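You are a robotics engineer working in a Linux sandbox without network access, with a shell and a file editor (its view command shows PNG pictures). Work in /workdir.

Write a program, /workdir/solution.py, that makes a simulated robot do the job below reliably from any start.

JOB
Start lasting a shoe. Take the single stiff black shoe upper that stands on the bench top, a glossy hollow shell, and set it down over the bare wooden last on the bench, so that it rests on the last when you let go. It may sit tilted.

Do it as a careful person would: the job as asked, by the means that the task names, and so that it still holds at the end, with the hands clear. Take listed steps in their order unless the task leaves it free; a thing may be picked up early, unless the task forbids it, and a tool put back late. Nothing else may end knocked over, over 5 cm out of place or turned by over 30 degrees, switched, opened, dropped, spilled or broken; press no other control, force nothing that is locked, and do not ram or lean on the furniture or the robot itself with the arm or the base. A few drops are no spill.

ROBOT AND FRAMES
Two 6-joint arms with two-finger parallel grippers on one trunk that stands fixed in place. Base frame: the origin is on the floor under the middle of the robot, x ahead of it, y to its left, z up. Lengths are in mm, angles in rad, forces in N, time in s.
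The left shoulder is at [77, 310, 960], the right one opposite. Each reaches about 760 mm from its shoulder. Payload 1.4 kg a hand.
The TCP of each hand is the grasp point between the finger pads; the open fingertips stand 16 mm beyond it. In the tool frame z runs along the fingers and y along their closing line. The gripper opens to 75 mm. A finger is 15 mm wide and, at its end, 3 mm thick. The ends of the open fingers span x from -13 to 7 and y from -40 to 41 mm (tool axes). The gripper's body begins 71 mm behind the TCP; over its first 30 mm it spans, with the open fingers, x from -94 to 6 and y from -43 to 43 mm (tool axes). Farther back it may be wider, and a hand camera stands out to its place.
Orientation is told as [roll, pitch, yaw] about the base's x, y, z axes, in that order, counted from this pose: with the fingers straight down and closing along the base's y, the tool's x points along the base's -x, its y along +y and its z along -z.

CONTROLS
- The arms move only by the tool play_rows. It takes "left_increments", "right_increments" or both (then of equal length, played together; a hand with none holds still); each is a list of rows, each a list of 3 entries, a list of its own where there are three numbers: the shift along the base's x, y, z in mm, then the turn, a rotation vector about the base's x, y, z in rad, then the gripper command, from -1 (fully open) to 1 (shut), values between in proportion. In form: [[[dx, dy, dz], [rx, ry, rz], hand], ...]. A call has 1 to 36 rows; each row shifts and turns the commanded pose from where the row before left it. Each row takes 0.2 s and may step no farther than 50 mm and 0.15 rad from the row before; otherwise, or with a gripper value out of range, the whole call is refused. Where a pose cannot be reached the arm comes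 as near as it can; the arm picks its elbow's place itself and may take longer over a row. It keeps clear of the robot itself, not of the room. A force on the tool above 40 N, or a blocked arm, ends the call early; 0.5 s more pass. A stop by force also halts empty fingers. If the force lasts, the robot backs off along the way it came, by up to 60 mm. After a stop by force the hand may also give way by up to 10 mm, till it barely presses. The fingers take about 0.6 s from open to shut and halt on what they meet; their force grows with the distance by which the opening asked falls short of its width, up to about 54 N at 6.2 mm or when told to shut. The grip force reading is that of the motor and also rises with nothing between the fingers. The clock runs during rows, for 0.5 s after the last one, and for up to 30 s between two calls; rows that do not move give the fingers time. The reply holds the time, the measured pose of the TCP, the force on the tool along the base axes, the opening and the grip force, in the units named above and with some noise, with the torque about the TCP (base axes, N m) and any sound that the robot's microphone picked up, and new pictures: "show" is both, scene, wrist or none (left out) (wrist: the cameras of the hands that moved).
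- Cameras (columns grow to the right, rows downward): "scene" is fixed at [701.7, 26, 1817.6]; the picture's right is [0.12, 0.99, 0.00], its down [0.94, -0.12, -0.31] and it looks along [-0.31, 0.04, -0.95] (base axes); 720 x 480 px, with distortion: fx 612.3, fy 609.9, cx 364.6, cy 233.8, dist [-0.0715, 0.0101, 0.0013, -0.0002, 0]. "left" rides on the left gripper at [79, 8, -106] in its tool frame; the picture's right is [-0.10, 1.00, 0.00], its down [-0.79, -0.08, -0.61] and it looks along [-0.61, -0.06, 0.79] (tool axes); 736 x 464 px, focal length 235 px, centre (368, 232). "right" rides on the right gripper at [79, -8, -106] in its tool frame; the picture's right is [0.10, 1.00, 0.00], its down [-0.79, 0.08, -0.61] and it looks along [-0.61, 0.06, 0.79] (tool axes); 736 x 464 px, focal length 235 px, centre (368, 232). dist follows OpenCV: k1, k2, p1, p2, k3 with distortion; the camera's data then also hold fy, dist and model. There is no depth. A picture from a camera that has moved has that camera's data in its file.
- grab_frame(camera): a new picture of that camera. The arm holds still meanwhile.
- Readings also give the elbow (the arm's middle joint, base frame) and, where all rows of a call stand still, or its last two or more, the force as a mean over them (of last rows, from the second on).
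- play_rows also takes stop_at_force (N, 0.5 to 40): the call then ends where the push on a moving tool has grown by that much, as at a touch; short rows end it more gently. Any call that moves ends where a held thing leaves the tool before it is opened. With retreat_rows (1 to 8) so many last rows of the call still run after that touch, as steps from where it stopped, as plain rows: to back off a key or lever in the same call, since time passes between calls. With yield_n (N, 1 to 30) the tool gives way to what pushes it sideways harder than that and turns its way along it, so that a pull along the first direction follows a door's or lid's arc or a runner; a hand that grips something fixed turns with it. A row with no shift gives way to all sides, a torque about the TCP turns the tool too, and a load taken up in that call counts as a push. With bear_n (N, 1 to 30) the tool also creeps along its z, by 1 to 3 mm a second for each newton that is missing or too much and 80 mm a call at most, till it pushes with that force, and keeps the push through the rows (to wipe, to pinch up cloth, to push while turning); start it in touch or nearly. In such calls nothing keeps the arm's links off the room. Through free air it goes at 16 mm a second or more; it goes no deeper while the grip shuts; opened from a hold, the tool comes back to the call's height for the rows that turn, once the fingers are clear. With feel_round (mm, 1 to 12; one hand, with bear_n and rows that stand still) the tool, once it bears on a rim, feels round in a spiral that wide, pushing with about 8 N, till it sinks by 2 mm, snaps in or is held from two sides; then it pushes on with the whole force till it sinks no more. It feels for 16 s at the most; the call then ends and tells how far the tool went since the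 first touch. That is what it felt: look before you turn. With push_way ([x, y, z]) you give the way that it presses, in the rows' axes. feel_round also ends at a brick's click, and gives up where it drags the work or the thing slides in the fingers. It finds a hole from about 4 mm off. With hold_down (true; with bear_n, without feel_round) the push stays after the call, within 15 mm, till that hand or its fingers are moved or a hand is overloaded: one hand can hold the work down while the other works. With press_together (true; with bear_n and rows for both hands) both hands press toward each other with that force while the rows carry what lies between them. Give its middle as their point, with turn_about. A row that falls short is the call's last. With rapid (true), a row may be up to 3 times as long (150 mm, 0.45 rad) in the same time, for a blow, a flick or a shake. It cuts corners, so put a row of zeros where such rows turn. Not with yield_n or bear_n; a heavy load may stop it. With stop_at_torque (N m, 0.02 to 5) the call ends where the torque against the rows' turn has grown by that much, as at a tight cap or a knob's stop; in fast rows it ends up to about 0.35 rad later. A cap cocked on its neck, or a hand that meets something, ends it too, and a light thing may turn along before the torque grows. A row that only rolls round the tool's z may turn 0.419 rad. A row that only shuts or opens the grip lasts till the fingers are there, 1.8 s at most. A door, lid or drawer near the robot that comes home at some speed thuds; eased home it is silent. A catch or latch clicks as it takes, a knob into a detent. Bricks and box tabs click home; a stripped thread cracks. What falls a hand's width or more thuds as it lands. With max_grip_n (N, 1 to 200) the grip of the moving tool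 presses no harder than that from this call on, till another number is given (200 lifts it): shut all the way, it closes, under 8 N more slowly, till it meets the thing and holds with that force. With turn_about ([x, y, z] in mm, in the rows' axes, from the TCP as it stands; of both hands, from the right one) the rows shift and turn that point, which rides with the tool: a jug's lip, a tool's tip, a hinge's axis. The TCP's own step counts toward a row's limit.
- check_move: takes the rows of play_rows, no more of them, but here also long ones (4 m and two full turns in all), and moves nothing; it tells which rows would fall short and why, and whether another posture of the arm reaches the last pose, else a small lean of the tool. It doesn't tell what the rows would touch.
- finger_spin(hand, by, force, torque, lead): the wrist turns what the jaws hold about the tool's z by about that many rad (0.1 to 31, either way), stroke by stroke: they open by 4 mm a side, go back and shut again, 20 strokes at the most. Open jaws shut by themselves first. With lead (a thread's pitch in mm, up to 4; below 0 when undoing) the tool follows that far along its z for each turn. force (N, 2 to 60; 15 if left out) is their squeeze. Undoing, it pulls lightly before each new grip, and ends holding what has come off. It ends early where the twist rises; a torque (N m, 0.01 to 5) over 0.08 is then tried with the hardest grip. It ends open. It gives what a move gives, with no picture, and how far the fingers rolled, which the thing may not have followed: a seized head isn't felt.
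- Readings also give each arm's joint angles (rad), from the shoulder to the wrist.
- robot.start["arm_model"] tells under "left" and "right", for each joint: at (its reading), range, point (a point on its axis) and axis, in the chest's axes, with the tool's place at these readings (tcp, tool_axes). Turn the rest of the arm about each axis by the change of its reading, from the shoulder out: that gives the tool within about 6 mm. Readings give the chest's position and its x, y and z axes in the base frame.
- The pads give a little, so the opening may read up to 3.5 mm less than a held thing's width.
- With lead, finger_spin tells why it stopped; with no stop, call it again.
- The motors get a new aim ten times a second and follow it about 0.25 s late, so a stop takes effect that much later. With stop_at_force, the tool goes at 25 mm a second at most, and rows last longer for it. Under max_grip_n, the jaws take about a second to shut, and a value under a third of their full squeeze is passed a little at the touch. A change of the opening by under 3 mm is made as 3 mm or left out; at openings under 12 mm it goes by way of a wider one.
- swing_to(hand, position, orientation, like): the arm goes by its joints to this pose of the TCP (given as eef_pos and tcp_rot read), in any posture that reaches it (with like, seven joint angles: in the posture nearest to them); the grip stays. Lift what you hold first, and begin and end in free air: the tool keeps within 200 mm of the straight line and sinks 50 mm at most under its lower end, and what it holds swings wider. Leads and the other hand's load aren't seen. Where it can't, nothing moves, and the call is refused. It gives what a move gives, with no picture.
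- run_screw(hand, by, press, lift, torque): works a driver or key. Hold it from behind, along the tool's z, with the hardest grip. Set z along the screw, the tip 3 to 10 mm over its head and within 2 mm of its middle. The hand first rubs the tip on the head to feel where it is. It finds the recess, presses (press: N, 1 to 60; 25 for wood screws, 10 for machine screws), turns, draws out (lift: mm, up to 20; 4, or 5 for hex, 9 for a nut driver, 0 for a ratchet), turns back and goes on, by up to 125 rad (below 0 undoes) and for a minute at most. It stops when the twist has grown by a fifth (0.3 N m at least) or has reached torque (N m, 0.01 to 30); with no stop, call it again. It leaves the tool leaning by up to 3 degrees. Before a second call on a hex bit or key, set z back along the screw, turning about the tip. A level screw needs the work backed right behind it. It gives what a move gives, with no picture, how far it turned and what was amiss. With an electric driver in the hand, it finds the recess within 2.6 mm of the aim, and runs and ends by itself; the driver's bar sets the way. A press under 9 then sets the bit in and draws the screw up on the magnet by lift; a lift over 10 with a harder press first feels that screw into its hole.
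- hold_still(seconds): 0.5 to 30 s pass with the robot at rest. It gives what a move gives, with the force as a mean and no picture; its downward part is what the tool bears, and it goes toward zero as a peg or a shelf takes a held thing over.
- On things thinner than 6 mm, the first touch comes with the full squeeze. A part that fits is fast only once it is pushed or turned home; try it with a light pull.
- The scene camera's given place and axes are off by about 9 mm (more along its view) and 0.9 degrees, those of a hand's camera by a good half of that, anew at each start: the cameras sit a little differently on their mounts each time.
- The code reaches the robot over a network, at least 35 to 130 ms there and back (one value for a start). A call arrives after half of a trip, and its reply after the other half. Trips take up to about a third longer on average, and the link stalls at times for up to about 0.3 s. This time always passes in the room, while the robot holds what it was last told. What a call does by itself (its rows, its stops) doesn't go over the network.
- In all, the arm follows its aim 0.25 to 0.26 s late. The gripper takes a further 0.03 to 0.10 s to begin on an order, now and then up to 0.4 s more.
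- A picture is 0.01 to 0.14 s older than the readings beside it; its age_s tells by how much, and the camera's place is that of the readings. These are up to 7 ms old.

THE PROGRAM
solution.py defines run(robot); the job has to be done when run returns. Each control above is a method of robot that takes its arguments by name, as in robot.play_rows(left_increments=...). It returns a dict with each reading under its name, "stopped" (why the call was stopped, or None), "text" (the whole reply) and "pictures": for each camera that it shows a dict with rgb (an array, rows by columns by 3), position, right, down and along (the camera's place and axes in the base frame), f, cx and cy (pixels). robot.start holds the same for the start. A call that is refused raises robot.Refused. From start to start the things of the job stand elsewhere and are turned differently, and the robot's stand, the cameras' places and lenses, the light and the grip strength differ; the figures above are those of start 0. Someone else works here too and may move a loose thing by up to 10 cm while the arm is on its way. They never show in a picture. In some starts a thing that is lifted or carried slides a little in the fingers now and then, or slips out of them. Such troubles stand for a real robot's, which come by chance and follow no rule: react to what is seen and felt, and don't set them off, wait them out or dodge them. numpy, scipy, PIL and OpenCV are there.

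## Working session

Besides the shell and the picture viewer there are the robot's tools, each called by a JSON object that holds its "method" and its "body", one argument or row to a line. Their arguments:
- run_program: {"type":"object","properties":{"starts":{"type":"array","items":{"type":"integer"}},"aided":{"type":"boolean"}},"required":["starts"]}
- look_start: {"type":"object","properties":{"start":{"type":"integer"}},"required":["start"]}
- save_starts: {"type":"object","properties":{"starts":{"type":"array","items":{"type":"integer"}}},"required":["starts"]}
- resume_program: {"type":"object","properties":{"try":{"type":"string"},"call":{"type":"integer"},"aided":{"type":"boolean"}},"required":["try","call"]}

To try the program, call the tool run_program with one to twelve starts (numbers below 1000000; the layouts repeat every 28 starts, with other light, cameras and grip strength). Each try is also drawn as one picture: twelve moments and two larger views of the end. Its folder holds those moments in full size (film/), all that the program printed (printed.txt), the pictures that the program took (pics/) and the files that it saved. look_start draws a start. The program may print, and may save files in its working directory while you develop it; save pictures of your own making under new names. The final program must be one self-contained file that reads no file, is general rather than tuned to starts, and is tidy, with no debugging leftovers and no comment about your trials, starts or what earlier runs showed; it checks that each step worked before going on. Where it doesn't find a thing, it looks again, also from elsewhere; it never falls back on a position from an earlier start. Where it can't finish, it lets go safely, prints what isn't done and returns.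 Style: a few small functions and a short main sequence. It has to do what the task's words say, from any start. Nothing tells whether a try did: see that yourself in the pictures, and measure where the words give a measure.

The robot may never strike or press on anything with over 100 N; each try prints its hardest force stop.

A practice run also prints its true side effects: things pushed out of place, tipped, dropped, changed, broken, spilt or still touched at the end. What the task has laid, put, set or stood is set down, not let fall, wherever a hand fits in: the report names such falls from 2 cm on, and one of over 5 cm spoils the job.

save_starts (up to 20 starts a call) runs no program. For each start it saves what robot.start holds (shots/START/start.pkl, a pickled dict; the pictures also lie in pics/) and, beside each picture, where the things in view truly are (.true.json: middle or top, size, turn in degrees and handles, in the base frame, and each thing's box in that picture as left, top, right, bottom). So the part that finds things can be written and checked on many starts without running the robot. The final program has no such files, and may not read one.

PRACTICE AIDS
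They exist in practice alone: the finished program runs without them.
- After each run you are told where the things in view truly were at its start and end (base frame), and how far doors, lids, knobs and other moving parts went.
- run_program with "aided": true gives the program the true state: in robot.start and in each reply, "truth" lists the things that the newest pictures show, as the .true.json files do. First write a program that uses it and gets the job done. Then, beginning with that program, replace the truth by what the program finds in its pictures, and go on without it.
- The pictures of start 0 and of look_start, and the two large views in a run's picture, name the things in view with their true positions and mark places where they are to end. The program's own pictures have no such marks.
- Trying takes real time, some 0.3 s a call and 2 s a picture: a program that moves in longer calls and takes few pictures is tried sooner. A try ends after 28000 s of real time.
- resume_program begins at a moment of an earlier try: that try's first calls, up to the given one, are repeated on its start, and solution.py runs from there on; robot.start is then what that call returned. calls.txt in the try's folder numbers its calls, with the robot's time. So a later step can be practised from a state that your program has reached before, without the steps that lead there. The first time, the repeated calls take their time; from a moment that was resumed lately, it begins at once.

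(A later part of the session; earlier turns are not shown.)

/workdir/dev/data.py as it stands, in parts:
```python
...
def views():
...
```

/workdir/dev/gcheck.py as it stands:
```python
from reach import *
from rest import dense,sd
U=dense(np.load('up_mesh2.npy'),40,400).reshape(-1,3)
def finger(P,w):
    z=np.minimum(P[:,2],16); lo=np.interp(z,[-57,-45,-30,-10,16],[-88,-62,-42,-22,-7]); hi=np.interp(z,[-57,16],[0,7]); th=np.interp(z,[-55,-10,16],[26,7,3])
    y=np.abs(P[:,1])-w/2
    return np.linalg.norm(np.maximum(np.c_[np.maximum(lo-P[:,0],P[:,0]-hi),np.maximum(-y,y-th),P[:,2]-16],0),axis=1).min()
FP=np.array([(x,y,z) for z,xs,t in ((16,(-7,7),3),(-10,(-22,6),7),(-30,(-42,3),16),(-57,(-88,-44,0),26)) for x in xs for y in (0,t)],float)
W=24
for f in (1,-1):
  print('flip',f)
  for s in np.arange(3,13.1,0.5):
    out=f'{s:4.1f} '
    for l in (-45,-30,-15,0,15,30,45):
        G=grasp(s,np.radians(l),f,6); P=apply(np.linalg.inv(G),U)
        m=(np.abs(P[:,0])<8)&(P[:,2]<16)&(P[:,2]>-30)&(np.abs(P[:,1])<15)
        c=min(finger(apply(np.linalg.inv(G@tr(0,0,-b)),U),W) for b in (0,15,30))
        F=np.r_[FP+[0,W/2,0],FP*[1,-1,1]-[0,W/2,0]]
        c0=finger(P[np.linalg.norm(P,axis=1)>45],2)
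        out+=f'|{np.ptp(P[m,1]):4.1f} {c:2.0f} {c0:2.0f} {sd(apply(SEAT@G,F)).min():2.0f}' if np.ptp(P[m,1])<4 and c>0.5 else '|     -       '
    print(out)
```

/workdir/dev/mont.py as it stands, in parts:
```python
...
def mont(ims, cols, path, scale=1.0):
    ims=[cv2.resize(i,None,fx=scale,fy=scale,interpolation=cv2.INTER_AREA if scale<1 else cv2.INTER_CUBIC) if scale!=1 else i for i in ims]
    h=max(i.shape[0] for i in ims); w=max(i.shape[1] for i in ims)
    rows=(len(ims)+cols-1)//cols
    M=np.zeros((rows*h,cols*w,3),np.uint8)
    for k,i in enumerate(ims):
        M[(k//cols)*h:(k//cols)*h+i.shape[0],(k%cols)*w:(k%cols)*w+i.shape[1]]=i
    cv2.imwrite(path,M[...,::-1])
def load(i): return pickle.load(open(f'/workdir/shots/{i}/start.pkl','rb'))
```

```bash
cd /workdir; ls -la . dev runs; cat dev/main.py
```

```text
.:
total 32
drwxr-xr-x  7 agent agent 4096 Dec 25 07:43 .
drwxr-xr-x 22 root  root  4096 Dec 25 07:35 ..
drwxr-xr-x  2 agent agent 4096 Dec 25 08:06 dev
drwxr-xr-x  2 agent agent 4096 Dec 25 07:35 pics
drwxr-xr-x 11 agent agent 4096 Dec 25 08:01 runs
drwxr-xr-x 22 agent agent 4096 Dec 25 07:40 shots
-rw-r--r--  1 agent agent 3809 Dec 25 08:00 solution.py
drwxr-xr-x  3 agent agent 4096 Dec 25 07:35 start0

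dev:
total 28544
drwxr-xr-x 2 agent agent     4096 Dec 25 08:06 .
drwxr-xr-x 7 agent agent     4096 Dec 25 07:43 ..
-rw-r--r-- 1 agent agent  2044176 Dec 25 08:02 a.png
-rw-r--r-- 1 agent agent     1530 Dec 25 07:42 arm.py
-rw-r--r-- 1 agent agent  2746180 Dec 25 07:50 b.png
-rw-r--r-- 1 agent agent      822 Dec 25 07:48 data.py
-rw-r--r-- 1 agent agent     1030 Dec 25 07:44 ex1.py
-rw-r--r-- 1 agent agent      594 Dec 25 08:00 ex2.py
-rw-r--r-- 1 agent agent     4300 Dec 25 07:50 fitshape.py
-rw-r--r-- 1 agent agent     3906 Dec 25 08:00 fitshape2.py
-rw-r--r-- 1 agent agent  2044176 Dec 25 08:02 g.png
-rw-r--r-- 1 agent agent     1180 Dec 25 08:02 gcheck.py
-rw-r--r-- 1 agent agent     1043 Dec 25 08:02 grip.py
-rw-r--r-- 1 agent agent     1685 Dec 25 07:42 kin.py
-rw-r--r-- 1 agent agent  2286907 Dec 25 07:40 la.png
-rw-r--r-- 1 agent agent     2768 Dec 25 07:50 la_C.npy
-rw-r--r-- 1 agent agent      832 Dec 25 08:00 la_C2.npy
-rw-r--r-- 1 agent agent     9826 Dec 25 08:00 la_cams.pkl
-rw-r--r-- 1 agent agent    22448 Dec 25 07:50 la_mesh.npy
-rw-r--r-- 1 agent agent    17984 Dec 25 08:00 la_mesh2.npy
-rw-r--r-- 1 agent agent  3411970 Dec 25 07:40 m0.png
-rw-r--r-- 1 agent agent  3434808 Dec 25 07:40 m1.png
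-rw-r--r-- 1 agent agent    20531 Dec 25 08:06 main.py
-rw-r--r-- 1 agent agent      580 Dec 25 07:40 mont.py
-rw-r--r-- 1 agent agent     1837 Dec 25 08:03 plan0.py
-rw-r--r-- 1 agent agent     2781 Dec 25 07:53 reach.py
-rw-r--r-- 1 agent agent     1886 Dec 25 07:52 rest.py
-rw-r--r-- 1 agent agent 10781336 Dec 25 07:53 sdf.npy
-rw-r--r-- 1 agent agent      558 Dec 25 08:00 strip.py
-rw-r--r-- 1 agent agent  2255739 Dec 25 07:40 up.png
-rw-r--r-- 1 agent agent     1280 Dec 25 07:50 up_C.npy
-rw-r--r-- 1 agent agent      896 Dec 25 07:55 up_C2.npy
-rw-r--r-- 1 agent agent     9796 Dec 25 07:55 up_cams.pkl
-rw-r--r-- 1 agent agent     7808 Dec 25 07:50 up_mesh.npy
-rw-r--r-- 1 agent agent     3200 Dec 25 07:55 up_mesh2.npy
-rw-r--r-- 1 agent agent     4335 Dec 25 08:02 vis0.py

runs:
total 44
drwxr-xr-x 11 agent agent 4096 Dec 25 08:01 .
drwxr-xr-x  7 agent agent 4096 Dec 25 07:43 ..
drwxr-xr-x  4 agent agent 4096 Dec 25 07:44 002_start0
drwxr-xr-x  4 agent agent 4096 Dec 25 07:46 003_start11
drwxr-xr-x  4 agent agent 4096 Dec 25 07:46 003_start15
drwxr-xr-x  4 agent agent 4096 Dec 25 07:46 003_start3
drwxr-xr-x  4 agent agent 4096 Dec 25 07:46 003_start9
drwxr-xr-x  3 agent agent 4096 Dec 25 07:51 004_start13
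drwxr-xr-x  3 agent agent 4096 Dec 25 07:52 005_start15
drwxr-xr-x  4 agent agent 4096 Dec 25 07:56 006_start0
drwxr-xr-x  4 agent agent 4096 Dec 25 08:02 007_start0
"""Set the stiff black shoe upper down over the wooden last, toe over toe.

Both things are found by fitting their outlines to the pictures. One hand pinches the
upper's wall at the opening and carries it while the other hand's camera watches. Where
no single pinch reaches both places, the upper is set on the bench and taken anew.
Poses are 4 x 4 matrices in the base frame; a thing's own x runs from heel to toe.
"""
from itertools import product

import cv2
import numpy as np
from scipy.interpolate import CubicSpline
from scipy.ndimage import map_coordinates
from scipy.spatial.transform import Rotation

BENCH = 800.0            # height of the bench top
CARRY = 105.0            # the upper's lower rim travels this far over the bench
BACK_ROW = 125.0         # height kept over the things at the back of the bench
JAWS_APART = -0.0 + 0.33  # gripper command for an opening of 25 mm
SIDE = {"left": 1, "right": -1}


class Setback(Exception):
    """A step did not work out."""


# ---------------------------------------------------------------- poses

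def pose(position=(0, 0, 0), turn=(0, 0, 0)):
    """A pose from a position and a rotation vector or matrix."""
    T = np.eye(4)
    T[:3, :3] = (Rotation.from_matrix if np.ndim(turn) == 2 else Rotation.from_rotvec)(turn).as_matrix()
    T[:3, 3] = position
    return T


def level(x, y, yaw, height=0.0):
    return pose((x, y, BENCH + height), (0, 0, yaw))


def heading(T):
    return np.arctan2(T[1, 0], T[0, 0])


def apply(T, points):
    return points @ T[:3, :3].T + T[:3, 3]


def nudge(T, step):
    """T shifted and turned about its own origin; step is a shift and a rotation vector."""
    return pose(T[:3, 3] + step[:3], pose(turn=step[3:])[:3, :3] @ T[:3, :3])


def between(A, B):
    """The step that nudges A onto B."""
    return np.r_[B[:3, 3] - A[:3, 3], Rotation.from_matrix(B[:3, :3] @ A[:3, :3].T).as_rotvec()]


def raised(T, height):
    return pose((0, 0, height)) @ T


def size(step):
    """How far a step moves the ends of a shoe, in mm."""
    return np.linalg.norm(step[:3]) + 100 * np.linalg.norm(step[3:])


def unit(v):
    return v / np.linalg.norm(v)


# ---------------------------------------------------------------- shapes

# The upper's wall runs straight from its lower rim to its top rim: 16 stations from the toe round the left.
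LOWER_RIM, TOP_RIM = (CubicSpline(range(17), rim + rim[:1], bc_type="periodic") for rim in (
    [(122, -4, 1), (108, 20, 2), (82, 41, 2), (46, 61, 2), (6, 76, 1), (-29, 81, 2), (-73, 68, 5),
     (-109, 39, 5), (-122, -3, 4), (-113, -46, 6), (-81, -75, 10), (-44, -81, 19), (-8, -73, 27),
     (41, -60, 20), (78, -47, 10), (109, -26, 3)],
    [(39, -3, 35), (34, 10, 38), (24, 20, 40), (7, 28, 43), (-13, 31, 48), (-35, 29, 52), (-61, 22, 53),
     (-85, 10, 56), (-95, -6, 58), (-86, -22, 56), (-64, -37, 52), (-35, -46, 51), (-8, -48, 46),
     (15, -43, 42), (32, -31, 37), (39, -16, 35)]))

# Cross-sections of the last: x, its lean, middle y, half width, its taper, bottom z, top z.
LAST_SECTIONS = np.array([
    (-117, 7, 2, 0, 0, 4, 63), (-115, 10, 2, 15, 8, 3, 76), (-98, 3, 1, 31, 18, -2, 79),
    (-63, 0, 0, 34, 19, -4, 79), (-22, 4, -4, 34, 18, -3, 75), (10, 0, -3, 40, 17, -4, 58),
    (44, 0, 0, 44, 9, -6, 40), (81, 1, 2, 39, 8, -3, 31), (107, 1, 3, 30, 5, -2, 26),
    (116, 0, 3, 19, 7, 4, 20), (117, 0, 5, 1, 0, 11, 11)])

SEAT = pose((4, 5.5, 39), (0, 0.157, 0))  # the upper resting on the last, in the last's frame


def upper_mesh():
    s, t = np.arange(64) / 4, np.linspace(0, 1, 4)[:, None, None]
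    return (1 - t) * LOWER_RIM(s) + t * TOP_RIM(s)


def last_mesh():
    sections = CubicSpline(range(11), LAST_SECTIONS, bc_type="natural")(np.linspace(0, 10, 31))
    x, lean, y, width, taper, bottom, top = sections.T[..., None]
    around = np.arange(20) * np.pi / 10
    across, up = (np.sign(v) * np.abs(v) ** 0.7 for v in (np.cos(around), np.sin(around)))
    t = (1 + up) / 2
    return np.stack([x + lean * t, y + (width - taper * t) * across, np.maximum(bottom + (top - bottom) * t, 0)], -1)


def box(xs, ys, zs):
    return np.array(list(product(xs, ys, zs)), float)


def hand_parts(opening):
    """Convex pieces of a hand in its tool frame: fingers, body, wrist and camera."""
    neck = box((-22, 6), (0, 7), (-10,))
    finger = np.r_[neck, box((-7, 7), (0, 3), (16,))], np.r_[neck, box((-88, 0), (0, 26), (-57, -71))]
    return [(part + (0, opening / 2, 0)) * (1, side, 1) for part in finger for side in (1, -1)] + [
        box((-90, 4), (-44, 44), (-71, -101)), box((-85, -3), (-40, 40), (-101, -210)),
        box((-20, 40, 100), (-14, 14), (-100, -130))]


def pinch(station, lean, face):
    """The tool's pose on the upper with the wall between the pads, leaning along the wall."""
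    down = LOWER_RIM(station) - TOP_RIM(station)
    normal = unit(np.cross(down, 0.7 * TOP_RIM(station, 1) + 0.3 * LOWER_RIM(station, 1)))
    down = unit(np.cross(TOP_RIM(station, 1), normal))
    y, z = face * normal, apply(pose(turn=normal * lean), down)
    return pose(TOP_RIM(station) + down * (6 + 8 * np.cos(lean)) - 8 * z, np.c_[np.cross(y, z), y, z])


MESH = {"upper": upper_mesh(), "last": last_mesh()}

# Station: leans in tens of degrees at which the open fingers clear the rest of the upper, for either face.
PINCHES = np.array([pinch(station, np.radians(10 * lean), face) for face, table in (
    (1, {3.5: (-4, -3, -2), 4: (-4, -3, -2, -1), 4.5: (-3, -2, -1), 5: (-3, -2, -1, 0), 5.5: (-2, -1, 0, 1),
         6: (-2, -1, 0, 1), 10: (-4, -3, -2), 10.5: (-4, -3, -2), 11: (-3, -2, -1), 11.5: (-3, -2, -1)}),
    (-1, {3.5: (0, 1), 4: (0, 1, 2, 3), 4.5: (0, 1, 2, 3), 5: (1, 2, 3, 4), 5.5: (2, 3, 4), 6: (2, 3, 4),
          10: (-1, 0, 1), 10.5: (-1, 0, 1), 11: (0, 1, 2), 11.5: (1, 2, 3), 12: (2, 3, 4)}))
    for station, leans in table.items() for lean in leans])

STAND_OFF = pose((0, 0, -42))    # from a pinch: the fingertips just clear of the rim
LOOK_OFF = pose((-20, 0, -95))   # from a pinch: the upper in full view of the hand's camera


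# ---------------------------------------------------------------- arms

class Arm:
    """One arm. Its methods take true poses; error is what the pictures add to its readings."""

    REST = np.array([0.35, -0.55, 1.85, 1.0, 0.55, -0.65])  # left arm drawn back, camera on the bench
    GAUGE = 264.0, 245.0, 60.0, 73.9  # upper arm, forearm, its offset, wrist

    def __init__(self, robot, name):
        self.robot, self.name, self.side = robot, name, SIDE[name]
        self.limits = np.delete(robot.start["arm_model"][name]["range"], 2, 0)
        self.shoulder = np.array([60.0, 300.0 * self.side, 960.0])
        self.reading, self.error, self.grip = robot.start, np.zeros(6), -1.0
        self.command = self.read()

    def read(self):
        turn = Rotation.from_euler("xyz", self.reading[self.name + "_tcp_rot"]).as_matrix()
        return pose(self.reading[self.name + "_eef_pos"], turn @ np.diag([-1, 1, -1]))

    def tool(self):
        return nudge(self.read(), self.error)

    def solve(self, T):
        """Joint angles for tool poses, and their least margin to a limit (negative: out of reach)."""
        upper, fore, offset, hand = self.GAUGE
        x, y, z = (T[..., :3, k] for k in range(3))
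        wrist = T[..., :3, 3] - 44 * x - 166.3 * z - self.shoulder
        swing = np.arctan2(wrist[..., 1], wrist[..., 0])
        c, s = np.cos(swing), np.sin(swing)
        dip = np.arctan2(-z[..., 2], z[..., 0] * c + z[..., 1] * s)
        yaw = np.arcsin(np.clip(z[..., 1] * c - z[..., 0] * s, -1, 1))
        up = np.stack([c * np.sin(dip), s * np.sin(dip), np.cos(dip)], -1)
        roll = np.arctan2((y * up).sum(-1), -(x * up).sum(-1))
        out = np.hypot(wrist[..., 0], wrist[..., 1]) - 20 - hand * np.cos(dip)
        high = wrist[..., 2] + hand * np.sin(dip)
        span, lower = np.hypot(out, high), np.hypot(fore, offset)
        lift = np.arctan2(out, high) - np.arccos(np.clip((upper**2 + span**2 - lower**2) / (2 * upper * span), -1, 1))
        bend = np.arccos(np.clip((span**2 - upper**2 - lower**2) / (2 * upper * lower), -1, 1)) + np.arctan2(offset, fore)
        q = np.stack([-self.side * swing, lift, bend, dip + np.pi / 2 - lift - bend,
                      np.pi / 2 + self.side * yaw, -self.side * roll], -1)
        margin = np.minimum(q - self.limits[:, 0], self.limits[:, 1] - q).min(-1)
        return q, np.minimum(margin, (upper + lower - span) / 150)

    def forward(self, q):
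        upper, fore, offset, hand = self.GAUGE
        return (pose(self.shoulder, (0, 0, -self.side * q[0])) @ pose((20, 0, 0), (0, q[1], 0))
                @ pose((0, 0, upper), (0, q[2] - np.pi / 2, 0)) @ pose((fore, 0, offset), (0, q[3], 0))
                @ pose((hand, 0, 0), (0, 0, self.side * (q[4] - np.pi / 2)))
                @ pose(turn=(-self.side * q[5], 0, 0)) @ pose((166.3, 0, -44), (0, np.pi / 2, 0)))

    def play(self, commands, pace):
        """Send the tool through commanded poses, pace mm a row at the most."""
        rows = []
        for T in commands:
            step = between(self.command, T)
            count = max(1, int(np.ceil(max(np.linalg.norm(step[:3]), 300 * np.linalg.norm(step[3:])) / pace)))
            rows += [[(step[:3] / count).tolist(), (step[3:] / count).tolist(), self.grip]] * count
            self.command = T
        for first in range(0, len(rows), 36):
            self.reading = self.robot.play_rows(**{self.name + "_increments": rows[first:first + 36]})
            if self.reading["stopped"]:
                self.command = self.read()
                raise Setback(f"the {self.name} arm was stopped: {self.reading['stopped']}")

    def move(self, poses, pace=25):
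        """Move through true poses, as steps from where the tool is now."""
        slack = between(self.tool(), self.command)
        self.play([nudge(T, slack) for T in poses], pace)

    def swing(self, q):
        """Move by the joints, through free air."""
        start = self.solve(self.command)[0]
        q = np.clip(q, self.limits[:, 0] + 0.05, self.limits[:, 1] - 0.05)
        self.play([self.forward(v) for v in np.linspace(start, q, int(np.abs(q - start).max() / 0.07) + 2)[1:]], 42)

    def jaws(self, *grips):
        for self.grip in grips:
            self.play([self.command] * 2, 1)

    def rest(self):
        self.swing(self.REST * (-1, 1, 1, 1, 1, 1))

    def parts(self):
        """Convex pieces of the hand and the forearm, in the base frame."""
        parts = [apply(self.tool(), part) for part in hand_parts(self.reading[self.name + "_grip_width"])]
        link = box((-45, 45), (-45, 45), (-45, 60))
        return parts + [np.r_[link + self.reading[self.name + "_elbow"], link + apply(self.tool(), np.array([-44, 0, -200]))]]


# ---------------------------------------------------------------- pictures

def camera_pose(picture):
    return pose(picture["position"], np.c_[picture["right"], picture["down"], picture["along"]])


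def sample(image, pixels, order=0):
    return map_coordinates(image, [pixels[..., 1], pixels[..., 0]], order=order, mode="nearest")


class View:
    """A picture with its camera. The camera rides on pivot, which is off by error."""

    def __init__(self, picture, mount, error, spread, arms):
        self.focal = np.array([picture["f"], picture.get("fy", picture["f"])])
        self.centre = np.array([picture["cx"], picture["cy"]])
        self.rgb = picture["rgb"]
        if "dist" in picture:
            lens = np.r_[np.c_[np.diag(self.focal), self.centre], [[0, 0, 1]]]
            self.rgb = cv2.undistort(self.rgb, lens, np.array(picture["dist"], float))
        self.pivot, self.mount, self.spread = camera_pose(picture) @ np.linalg.inv(mount), mount, spread
        self.correct(error)
        self.blind = np.zeros(self.rgb.shape[:2], np.uint8)
        for part in (part for arm in arms for part in arm.parts()):
            pixels, depth = self.project(part)
            if depth.min() > 15:
                cv2.fillConvexPoly(self.blind, cv2.convexHull(pixels.astype(np.int32)), 1)
        self.blind = cv2.dilate(self.blind, np.ones((15, 15)))
        self.read_colours()

    def correct(self, error):
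        self.error, self.camera = error, nudge(self.pivot, error) @ self.mount

    def project(self, points):
        local = (points - self.camera[:3, 3]) @ self.camera[:3, :3]
        return local[..., :2] / np.maximum(local[..., 2:], 10) * self.focal + self.centre, local[..., 2]

    def sees(self, pixels):
        inside = (pixels > 3).all(-1) & (pixels < np.array(self.blind.shape[::-1]) - 4).all(-1)
        return inside & (sample(self.blind, pixels) == 0)

    def read_colours(self):
        """Maps of what looks like the upper, the last and bare bench, judged against the bench's own colour."""
        logs = np.log(cv2.GaussianBlur(self.rgb.astype(np.float32), (0, 0), 0.8) + 8)
        pixels = self.project(box(range(430, 640, 7), range(-400, 400, 7), (BENCH,)))[0]
        wood = logs[tuple(pixels[self.sees(pixels)].astype(int).T[::-1])]
        if len(wood) < 20:
            raise Setback("the bench is out of view")
        wood = wood[wood[:, 0] > np.percentile(wood[:, 0], 85) - 0.6]
        red, green, blue = np.moveaxis(logs - np.median(wood, 0), -1, 0)
        yellow = green - 0.62 * red - 0.38 * blue
        self.cue = {
            "upper": np.clip(1.15 - 1.15 * np.exp(red), 0, 1) * np.clip(0.25 + (blue - red) / 0.55, 0, 1),
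            "last": np.clip(yellow / 0.05, 0, 1) * np.clip((red + 0.9) / 0.4, 0, 1) * np.clip((red - blue + 0.25) / 0.15, 0, 1)}
        self.bare = (np.abs(cv2.blur(yellow, (5, 5))) < 0.025) & (np.abs(red - blue) < 0.18) & (red > -0.7)

    def draw(self, name, T):
        """The thing's depth picture: infinite beside it."""
        pixels, depth = self.project(apply(T, MESH[name]))
        beside = np.roll(pixels, -1, 1)
        quads = np.stack([pixels[:-1], beside[:-1], beside[1:], pixels[1:]], 2).reshape(-1, 4, 2)
        quads, depth = np.round(8 * quads).astype(np.int32), (depth[:-1] + depth[1:]).ravel() / 2
        image = np.full(self.blind.shape, np.inf, np.float32)
        for k in np.argsort(-depth)[:np.sum(depth > 25)] if depth.min() > 25 else np.flatnonzero(depth > 25):
            cv2.fillConvexPoly(image, quads[k], float(depth[k]), 8, 3)
        return image

    def outline(self, name, T, depths):
        """The pieces of the thing's outline in sight: middle in space and in the picture, outward normal, length."""
        points = apply(T, MESH[name])
        pixels, depth = self.project(points)
        beside = np.roll(pixels, -1, 1)
        a, b = beside[1:] - pixels[:-1], pixels[1:] - beside[:-1]
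        facing = np.sign(a[..., 0] * b[..., 1] - a[..., 1] * b[..., 0])
        ring, rib = np.diff(np.pad(facing, ((1, 1), (0, 0))), axis=0) != 0, facing != np.roll(facing, 1, 1)
        ends = np.r_[points[ring], points[:-1][rib]], np.r_[np.roll(points, -1, 1)[ring], points[1:][rib]]
        middle, run = (ends[0] + ends[1]) / 2, self.project(ends[1])[0] - self.project(ends[0])[0]
        pixels, depth = self.project(middle)
        length = np.linalg.norm(run, axis=1) + 1e-9
        normal = run[:, ::-1] * (1, -1) / length[:, None]
        covered = [np.isfinite(sample(depths[name], pixels + s * normal)).astype(int) for s in (-2, 2)]
        normal *= (covered[0] - covered[1])[:, None]
        keep = normal.any(1) & (length > 0.5) & (depth > 30) & self.sees(pixels)
        for other in set(depths) - {name}:
            for s in (-3, 3):
                keep &= sample(depths[other], pixels + s * normal) > depth
        return middle[keep], pixels[keep], normal[keep], length[keep]

    def edges(self, name, pixels, normal, reach):
        """How far along each normal the picture has the thing's edge, and how clear it is."""
        half = max(2, reach // 5)
        steps = np.arange(-reach - half, reach + half + 1)
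        line, along = pixels[:, None] + steps[:, None] * normal[:, None], (normal[:, ::-1] * (1, -1))[:, None]
        profile = np.mean([sample(self.cue[name], line + s * along, 1) for s in (-1.5, 0, 1.5)], 0)
        drop = sum(np.roll(profile, s, 1) - np.roll(profile, -s, 1) for s in range(1, half + 1))[:, half:-half] / half
        steps = steps[half:-half]
        best = np.clip(np.argmax(drop * np.exp(-0.7 * (steps / reach) ** 2), 1), 1, len(steps) - 2)
        before, peak, after = (drop[np.arange(len(best)), best + s] for s in (-1, 0, 1))
        return steps[best] + np.clip((after - before) / np.maximum(4 * peak - 2 * before - 2 * after, 1e-3), -0.5, 0.5), peak

    def slope(self, points, normal):
        """Pixels moved along the normals for each mm that the points move."""
        local = (points - self.camera[:3, 3]) @ self.camera[:3, :3]
        scaled = normal * self.focal / local[:, 2:]
        return np.c_[scaled, -(scaled * local[:, :2]).sum(1) / local[:, 2]] @ self.camera[:3, :3].T

    def match(self, name, T, reach):
        """Slide the thing's silhouette over the picture: the best score, and T moved on the bench to match."""
        mask = np.isfinite(self.draw(name, T))[::2, ::2].astype(np.float32)
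        band = cv2.dilate(mask, np.ones((9, 9))) - mask
        if mask.sum() < 30:
            return 0.0, T
        x, y, w, h = cv2.boundingRect((mask + band).astype(np.uint8))
        score, r = 0, reach // 2
        for part, image in ((mask, self.cue[name] - 0.5), (band, 0.5 - np.maximum(*self.cue.values()))):
            image = np.pad(np.where(self.blind, 0, image)[::2, ::2], r).astype(np.float32)
            score = score + cv2.matchTemplate(image[y:y + h + 2 * r, x:x + w + 2 * r], part[y:y + h, x:x + w] / part.sum(), cv2.TM_CCORR)
        _, best, _, at = cv2.minMaxLoc(score)
        middle = T[:3, 3] + (0, 0, 30)
        pixel = self.project(middle)[0] + 2 * (np.array(at) - r)
        ray = self.camera[:3, :3] @ np.r_[(pixel - self.centre) / self.focal, 1]
        return best, pose(self.camera[:3, 3] + ray * (middle[2] - self.camera[2, 3]) / min(ray[2], -0.05) - middle) @ T


# How far a pose may be off, as a shift and a turn.
STANDING = np.array([15, 15, 0.7, 0.006, 0.006, 0.15])
LOOSE = np.array([12, 12, 12, 0.1, 0.1, 0.1])


def fit(views, poses, spreads, reaches=(20, 14, 10, 7, 5, 4, 4)):
    """Fit the things named in spreads, and the cameras' errors, to the edges in the views.

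    Returns the new poses and, by thing and view, the mm of outline that match and that are in sight.
    """
    names, poses, guess = list(spreads), dict(poses), (poses, [view.error for view in views])
    prior = 1 / np.concatenate([spreads[name] for name in names] + [view.spread for view in views]) ** 2
    total = np.zeros(len(prior))
    for reach in reaches:
        matrix, vector, support = np.diag(prior), -prior * total, {name: [] for name in names}
        for v, view in enumerate(views, len(names)):
            depths = {name: view.draw(name, T) for name, T in poses.items()}
            for n, name in enumerate(names):
                points, pixels, normal, length = view.outline(name, poses[name], depths)
                off, clear = view.edges(name, pixels, normal, reach)
                slope = view.slope(points, normal)
                per_mm = view.focal[0] / view.project(points)[1]
                noise = np.hypot(1.0, per_mm)
                weight = np.clip(clear / 0.3, 0, 1) ** 2 * length / 20 / noise**2 / (1 + (off / (0.3 * reach)) ** 2)
                rows = np.zeros((len(points), len(prior)))
                rows[:, 6 * n:6 * n + 6] = np.c_[slope, np.cross(points - poses[name][:3, 3], slope)]
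                rows[:, 6 * v:6 * v + 6] = -np.c_[slope, np.cross(points - view.pivot[:3, 3], slope)]
                matrix, vector = matrix + rows.T @ (rows * weight[:, None]), vector + rows.T @ (weight * off)
                good = (np.abs(off) < np.minimum(1.4 * noise, 2.9)) & (clear > 0.15)
                support[name].append(((length / per_mm)[good].sum(), (length / per_mm).sum()))
        total += np.linalg.solve(matrix, vector)
        steps = total.reshape(-1, 6)
        poses.update({name: nudge(guess[0][name], step) for name, step in zip(names, steps)})
        for view, error, step in zip(views, guess[1], steps[len(names):]):
            view.correct(error + step)
    return poses, {name: np.array(rows) for name, rows in support.items()}


def agrees(support, share=0.6, least=150):
    matched, in_sight = np.reshape(support, (-1, 2)).sum(0)
    return matched > max(least, share * in_sight)
```

```bash
cd /workdir; cat solution.py; cat dev/data.py; cat dev/mont.py; cat dev/plan0.py; cat dev/strip.py
```

```text
import numpy as np
from scipy.spatial.transform import Rotation as Rot
DOWN=np.diag([-1.,1.,-1.])
def rotv(v): return Rot.from_rotvec(v).as_matrix()
def logr(R): return Rot.from_matrix(R).as_rotvec()
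def pose(R,p):
    T=np.eye(4);T[:3,:3]=R;T[:3,3]=p;return T
def read_pose(r,h):
    return pose(Rot.from_euler('xyz',r[h+'_tcp_rot']).as_matrix()@DOWN,r[h+'_eef_pos'])
class Kin:
    def __init__(s,start,h):
        m=start['arm_model'][h]; k=[0,1,3,4,5,6]
        C=np.array(start['chest axes']).T; c=np.array(start['chest position'])
        s.q0=np.array(m['at'])[k]; s.lim=np.array(m['range'])[k]
        s.pt=np.array(m['point'])[k]@C.T+c; ax=np.array(m['axis'])[k]@C.T
        s.ax=ax/np.linalg.norm(ax,axis=1,keepdims=True)
        s.T0=pose(Rot.from_matrix(C@np.array(m['tool_axes']).T).as_matrix(),C@m['tcp']+c)
        s.K=[np.cross(np.eye(3),a) for a in s.ax]
    def fk(s,q,jac=False):
        R=np.eye(3);p=np.zeros(3);A=[];P=[]
        for d,K,a,pt in zip(q-s.q0,s.K,s.ax,s.pt):
            A.append(R@a);P.append(R@pt+p)
            r=np.eye(3)+np.sin(d)*K+(1-np.cos(d))*K@K
            p=p+R@(pt-r@pt);R=R@r
        T=pose(R,p)@s.T0
        if not jac: return T
        A=np.array(A);P=np.array(P)
        return T,np.vstack([np.cross(A,T[:3,3]-P).T,A.T*200]),P
    def ik(s,T,q,margin=0.05,it=40):
        q=np.array(q,float)
        for _ in range(it):
            F,J,_p=s.fk(q,True)
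            e=np.r_[T[:3,3]-F[:3,3],200*logr(T[:3,:3]@F[:3,:3].T)]
            if np.linalg.norm(e)<0.5: return q
            d=np.linalg.solve(J.T@J+100*np.eye(6),J.T@e)
            q=np.clip(q+d*min(1,0.5/np.abs(d).max()),s.lim[:,0]+margin,s.lim[:,1]-margin)
        return None
class Arm(Kin):
    def __init__(s,robot,h):
        Kin.__init__(s,robot.start,h); s.robot=robot; s.h=h; s.r=robot.start
        s.cmd=read_pose(s.r,h); s.q=s.q0.copy(); s.grip=-1
    def now(s): return read_pose(s.r,s.h)
    def joints(s): return np.array(s.r[s.h+'_joint angles'])[[0,1,3,4,5,6]]
    def play(s,poses,**kw):
        rows=[]
        for T in poses:
            d=T[:3,3]-s.cmd[:3,3]; w=logr(T[:3,:3]@s.cmd[:3,:3].T)
            n=max(1,int(np.ceil(max(np.linalg.norm(d)/48,np.linalg.norm(w)/0.145))))
            rows+=[[(d/n).tolist(),(w/n).tolist(),s.grip]]*n; s.cmd=T
        for i in range(0,len(rows),36):
            s.r=s.robot.play_rows(**{s.h+'_increments':rows[i:i+36]},**kw)
            if s.r['stopped']: print('STOP',s.r['text']); break
        return s.r
    def goq(s,q,**kw):
        n=max(2,int(np.ceil(np.abs(q-s.q).max()/0.08)))
        ps=[s.fk(s.q+(q-s.q)*t) for t in np.linspace(0,1,n+1)[1:]]
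        s.q=q; return s.play(ps+[ps[-1]],**kw)
    def line(s,T,step=20,**kw):
        A=s.cmd; d=T[:3,3]-A[:3,3]; w=logr(T[:3,:3]@A[:3,:3].T)
        n=max(1,int(np.ceil(max(np.linalg.norm(d)/step,np.linalg.norm(w)/(step*0.004)))))
        q=s.ik(T,s.q,0.0)
        if q is not None: s.q=q
        return s.play([pose(rotv(w*t)@A[:3,:3],A[:3,3]+d*t) for t in np.linspace(0,1,n+1)[1:]],**kw)
    def hand(s,g,n=4,**kw):
        s.grip=g; return s.play([s.cmd]*n,**kw)
    def seed(s,p):
        a=np.arctan2(p[1]-s.pt[0,1],p[0]-s.pt[0,0])*s.ax[0,2]
        return np.array([a,0.6,1.3,0.9,1.57,0])
import pickle
def run(robot):
    log=[]
    L=Arm(robot,'left'); Rr=Arm(robot,'right')
    def to(A,p,e):
        T=pose(Rot.from_euler('xyz',e).as_matrix()@DOWN,p); q=A.ik(T,A.seed(T[:3,3])); print(q)
        if q is not None: A.goq(q)
    to(Rr,[470,-130,1060],[0,-0.8,0.3])
    to(L,[400,-10,1190],[0,-1.45,-1.0])
    for a in (-1.9,-1.2,-0.6,0,0.6,1.2,1.57):
        q=Rr.q.copy(); q[5]=a; Rr.goq(q)
        r=robot.play_rows(left_increments=[[[0,0,0],[0,0,0],1]]*4,right_increments=[[[0,0,0],[0,0,0],-1]]*4,show='wrist'); log.append(r); L.grip=1
    pickle.dump(log,open('log.pkl','wb'))
import pickle, json, glob, numpy as np
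from mont import *
UP='stiffened upper'; LA='right-foot square-toed flat last'
def views():
    out=[]
    for i in sorted(int(p.split('/')[-1]) for p in glob.glob('/workdir/shots/*')):
        d=load(i); th={t['name']:t for t in json.load(open(f'/workdir/shots/{i}/pics/000_scene.true.json'))['things']}
        out.append(dict(id=f's{i}',cam='scene',pic=d['pictures']['scene'],th=th,r=d,start=i))
    for run,s in [('002',0),('003',3),('003',9),('003',11),('003',15)]:
        th={t['name']:t for t in json.load(open(f'/workdir/shots/{s}/pics/000_scene.true.json'))['things']}
        for k,(h,r) in enumerate(pickle.load(open(f'/workdir/runs/{run}_start{s}/log.pkl','rb'))):
            out.append(dict(id=f'w{s}_{k}',cam=h,pic=r['pictures'][h],th=th,r=r,start=s))
    return out
import pickle, numpy as np, cv2, sys
def mont(ims, cols, path, scale=1.0):
    ims=[cv2.resize(i,None,fx=scale,fy=scale,interpolation=cv2.INTER_AREA if scale<1 else cv2.INTER_CUBIC) if scale!=1 else i for i in ims]
    h=max(i.shape[0] for i in ims); w=max(i.shape[1] for i in ims)
    rows=(len(ims)+cols-1)//cols
    M=np.zeros((rows*h,cols*w,3),np.uint8)
    for k,i in enumerate(ims):
        M[(k//cols)*h:(k//cols)*h+i.shape[0],(k%cols)*w:(k%cols)*w+i.shape[1]]=i
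    cv2.imwrite(path,M[...,::-1])
def load(i): return pickle.load(open(f'/workdir/shots/{i}/start.pkl','rb'))
exec(open('gcheck.py').read().split('W=24')[0])
W=24; P=[]
for f in (1,-1):
  for s in np.arange(3,13.1,0.5):
    ok=[]
    for l in range(-40,41,10):
        G=grasp(s,np.radians(l),f,6); Q=apply(np.linalg.inv(G),U)
        m=(np.abs(Q[:,0])<8)&(Q[:,2]<16)&(Q[:,2]>-30)&(np.abs(Q[:,1])<15)
        c=min(finger(apply(np.linalg.inv(G@tr(0,0,-b)),U),W) for b in (0,15,30))
        F=np.r_[FP+[0,W/2,0],FP*[1,-1,1]-[0,W/2,0]]
        if np.ptp(Q[m,1])<2.5 and c>6.5 and sd(apply(SEAT@G,F)).min()>7.5: ok.append(l); P.append((s,np.radians(l),f))
    if ok: print(f,s,ok,end='; ')
print(len(P))
G=np.array([grasp(*p,6) for p in P]); P=np.array(P)
def margin(T,up):
    g=T[...,None,:,:]@G
    return np.concatenate([np.min([aik(x,sd)[1] for x in (g,g@tr(0,0,-60),tr(0,0,up)@g)],0) for sd in (1,-1)],-1)
near=[392,447,410,437,390,355,387,455,392,450,372,392,400,400,445,357,372,352,352,395]
for i in range(20):
    th={t['name']:t for t in json.load(open(f'/workdir/shots/{i}/pics/000_scene.true.json'))['things']}
    Tu,Tl=[flat(*th[n]['centre'][:2],np.radians(th[n]['yaw'])) for n in (UP,LA)]
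    S=np.array([flat(x,y,a) for x in near[i]+np.array([100,130,160]) for y in range(-450,451,40) for a in np.radians(np.arange(0,360,15))])
    rim=np.einsum('nij,kj->nki',S[:,:2,:2],C[0][:,:2])+S[:,None,:2,3]
    loc=(rim-Tl[:2,3])@Tl[:2,:2]; d=np.hypot(np.maximum(np.abs(loc[...,0])-85,0),loc[...,1]).min(1)
    S=S[(rim[...,0].min(1)>near[i])&(rim[...,0].max(1)<near[i]+260)&(d>90)&(np.linalg.norm(S[:,:2,3]-Tl[:2,3],axis=1)>150)]
    M=margin(S,105); a=margin(Tu,105); b=margin(Tl@SEAT,80)
    out=[np.minimum(a,b).max()]
    for k in range(2):
        V=np.minimum(M,b).max(1); b=np.minimum(M,V[:,None]).max(0); out.append(np.minimum(a,b).max())
    print(i,np.round(out,2),'pick',a.max().round(2),'place',margin(Tl@SEAT,80).max().round(2))
from vis0 import *
from data import *
ims=[]
for v in views()[:20]:
    w=View(v['pic']); g=np.mgrid[300:800:4,-500:500:4,800:801].reshape(3,125,250).transpose(1,2,0).astype(float)
    u,z=w.project(g); l=np.stack([look(cv2.GaussianBlur(w.l[...,k],(0,0),1.5),u) for k in range(3)],-1)
    y=l[...,1]-.62*l[...,0]-.38*l[...,2]
    bare=(np.abs(y)<0.02)&(np.abs(l[...,0]-l[...,2])<0.15)&(l[...,0]>-0.7)
    im=np.stack([look(w.rgb[...,k],u) for k in range(3)],-1); im[~bare]=im[~bare]//2+np.array([0,0,120],np.uint8)
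    ims.append(im)
mont(ims,4,'a.png',1.7)
```

View /workdir/start0/pics/000_scene.png

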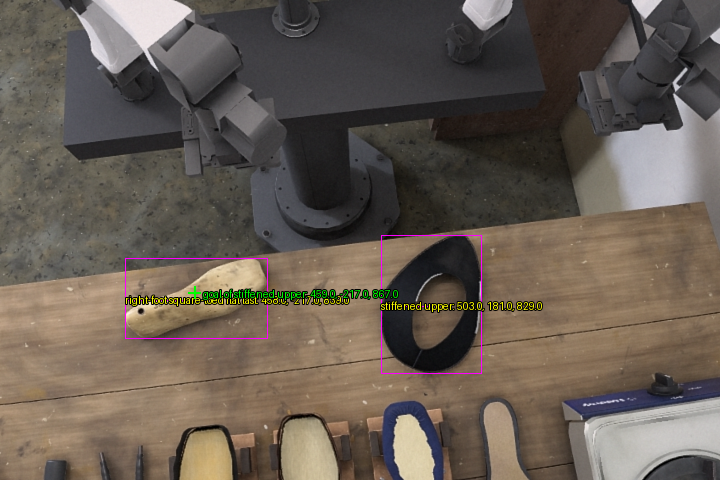

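```bash
cd /workdir; ls runs/002_start0 runs/002_start0/pics | head -60; cat shots/0/pics/000_scene.true.json | head -c 2500; python3 -c "
import pickle
d=pickle.load(open('shots/0/start.pkl','rb'))
for k,v in d.items():
    if k=='pictures':
        for c,p in v.items(): print(c,{a:(b if a!='rgb' else b.shape) for a,b in p.items()})
    elif k!='text': print(k,v)
"
```

```text
runs/002_start0:
calls.txt
film
film.png
log.pkl
pics
printed.txt
solution.py

runs/002_start0/pics:
000_left.json
000_left.png
000_right.json
000_right.png
000_scene.json
000_scene.png
001_left.json
001_left.png
002_left.json
002_left.png
004_left.json
004_left.png
007_right.json
007_right.png
008_right.json
008_right.png
010_right.json
010_right.png
{"time_s": 0.0, "things": [{"name": "stiffened upper", "centre": [503.0, 181.0, 829.0], "size": [245.0, 162.0, 58.0], "yaw": 149.0, "tilt": 0, "foot_top_z": [800.0, 858.0], "box": [381, 235, 481, 373]}, {"name": "right-foot square-toed flat last", "centre": [458.0, -217.0, 839.0], "size": [234.0, 81.0, 78.0], "yaw": 107.0, "tilt": 0, "foot_top_z": [800.0, 878.0], "box": [125, 258, 267, 338]}]}stopped None
time_s 0.0
left_eef_pos [270.4, 456.5, 1020.4]
left_tcp_rot [0.011, 0.002, 0.002]
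left_force [0.6, -0.4, -0.3]
left_ft_torque [0.0, -0.03, 0.01]
left_grip_width 75.1
left_grasp_force 0.1
left_joint angles [-0.546, 0.108, 0.0, 1.552, 1.478, 1.581, -0.543]
left_elbow [101.0, 324.9, 1222.0]
right_eef_pos [257.1, -93.2, 1022.5]
right_tcp_rot [0.0, -0.007, 0.002]
right_force [-1.0, 0.1, 0.0]
right_ft_torque [-0.01, 0.0, 0.01]
right_grip_width 75.1
right_grasp_force 0.1
right_joint angles [0.71, 0.183, 0.0, 1.456, 1.499, 1.574, 0.709]
right_elbow [111.1, -255.9, 1219.9]
chest position [-0.1, 0.1, 960.0]
chest axes [[1.0, -0.0002, 0.0], [0.0002, 1.0, 0.0], [0.0, 0.0, 1.0]]
scene {'position': array([ 701.7,   26. , 1817.6]), 'right': array([0.1221, 0.9925, 0.    ]), 'down': array([ 0.944 , -0.1161, -0.3088]), 'along': array([-0.3065,  0.0377, -0.9511]), 'f': 612.3, 'cx': 364.6, 'cy': 233.8, 'fy': 609.9, 'dist': array([-0.0715,  0.0101,  0.0013, -0.0002,  0.    ]), 'model': 'radial', 'age_s': 0.03, 'rgb': (480, 720, 3)}
right {'position': array([ 176.4, -101.8, 1128.1]), 'right': array([-0.099 ,  0.9951, -0.    ]), 'down': array([0.7836, 0.078 , 0.6164]), 'along': array([ 0.6134,  0.061 , -0.7875]), 'f': 235.1, 'cx': 368.0, 'cy': 232.0, 'age_s': 0.035, 'rgb': (464, 736, 3)}
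left {'position': array([ 191. ,  462.8, 1127.5]), 'right': array([0.0956, 0.9953, 0.0112]), 'down': array([ 0.7886, -0.0825,  0.6093]), 'along': array([ 0.6074, -0.0494, -0.7928]), 'f': 235.1, 'cx': 368.0, 'cy': 232.0, 'age_s': 0.046, 'rgb': (464, 736, 3)}
arm_model {'left': {'at': [-0.54611, 0.10786, 0.0, 1.55142, 1.47794, 1.58109, -0.5435], 'range': [[-2.58309, 3.01942], [-1.53589, 2.05949], [0.0, 0.0], [0.03491, 3.05433], [-1.53589, 1.53589], [0.03491, 3.10669], [-2.05949, 2.05949]], 'point': [[60.0, 300.0, -40.9], [77.1, 310.4, 0.0], [77.1, 310.4, 0.0], [101.4, 325.1, 262.5], [314.5, 454.6, 300.6], [348.5, 475.3, 226.8], [314.7, 455.2, 191.3]], 'axis': [[0.0, 0.0, -1.0], [-0.5193, 0.8546, 0.0], [0.0, 0.0, 0.0], [-0.5193, 0.8546, 0.0], [-0.5193, 0.8546, 0.0], [0.8546, 0.5193, 0.0043], [0.0017, -0.0111, 0.9999]], 'slides': [False, False, False, False, False, False, False], 'tcp': [270.4, 456.5, 60.4], 'tool_axes': [[-1.0, -0.0026, 0.0016], [-0.0026, 0.9999, 0.0111], [-0.0017, 0.0111, -0.9999]]}, 'right': {'at': [0.71087, 0.18274, 0.0, 1.45526, 1.49854, 1.57446, 0.70843], 'range': [[-2.58309, 3.01942], [-1.53589, 2.05949], [0.0, 0.0], [0.03491, 3.05433], [-1.53589, 1.53589], [0.03491, 3.10669], [-2.05949, 2.05949]], 'point': [[60.0, -300.0, -40.9], [75.1, -286.9, 0.0], [75.1, -286.9, 0.0], [111.5, -255.6, 259.6], [299.8, -93.5, 303.0], [330.0, -67.5, 229.2], [300.3, -93.3, 193.7]], 'axis': [[0.0, 0.0, 1.0], [-0.6524, 0.7578, 0.0], [0.0, 0.0, 0.0], [-0.6524, 0.7578, 0.0], [-0.6524, 0.7578, 0.0], [-0.7578, -0.6524, -0.005], [0.0062, 0.0004, -1.0]], 'slides': [False, False, False, False, False, False, False], 'tcp': [257.1, -93.3, 62.4], 'tool_axes': [[-1.0, -0.0024, -0.0062], [-0.0024, 1.0, 0.0004], [0.0062, 0.0004, -1.0]]}}
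```

```bash
cd /workdir/dev; cat > t.py <<'E'
from data import *
V=views()
print([v['id'] for v in V])
ims=[v['pic']['rgb'] for v in V[20:26]]
mont(ims,3,'a.png',0.7)
E
python3 t.py
```

```text
['s0', 's1', 's2', 's3', 's4', 's5', 's6', 's7', 's8', 's9', 's10', 's11', 's12', 's13', 's14', 's15', 's16', 's17', 's18', 's19', 'w0_0', 'w0_1', 'w0_2', 'w0_3', 'w0_4', 'w0_5', 'w3_0', 'w3_1', 'w3_2', 'w3_3', 'w3_4', 'w3_5', 'w3_6', 'w3_7', 'w3_8', 'w3_9', 'w3_10', 'w3_11', 'w3_12', 'w3_13', 'w3_14', 'w3_15', 'w3_16', 'w9_0', 'w9_1', 'w9_2', 'w9_3', 'w9_4', 'w9_5', 'w9_6', 'w9_7', 'w9_8', 'w9_9', 'w9_10', 'w9_11', 'w9_12', 'w9_13', 'w9_14', 'w9_15', 'w9_16', 'w11_0', 'w11_1', 'w11_2', 'w11_3', 'w11_4', 'w11_5', 'w11_6', 'w11_7', 'w11_8', 'w11_9', 'w11_10', 'w11_11', 'w11_12', 'w11_13', 'w11_14', 'w11_15', 'w11_16', 'w11_17', 'w15_0', 'w15_1', 'w15_2', 'w15_3', 'w15_4', 'w15_5', 'w15_6', 'w15_7', 'w15_8', 'w15_9', 'w15_10', 'w15_11', 'w15_12', 'w15_13', 'w15_14', 'w15_15', 'w15_16', 'w15_17']
```

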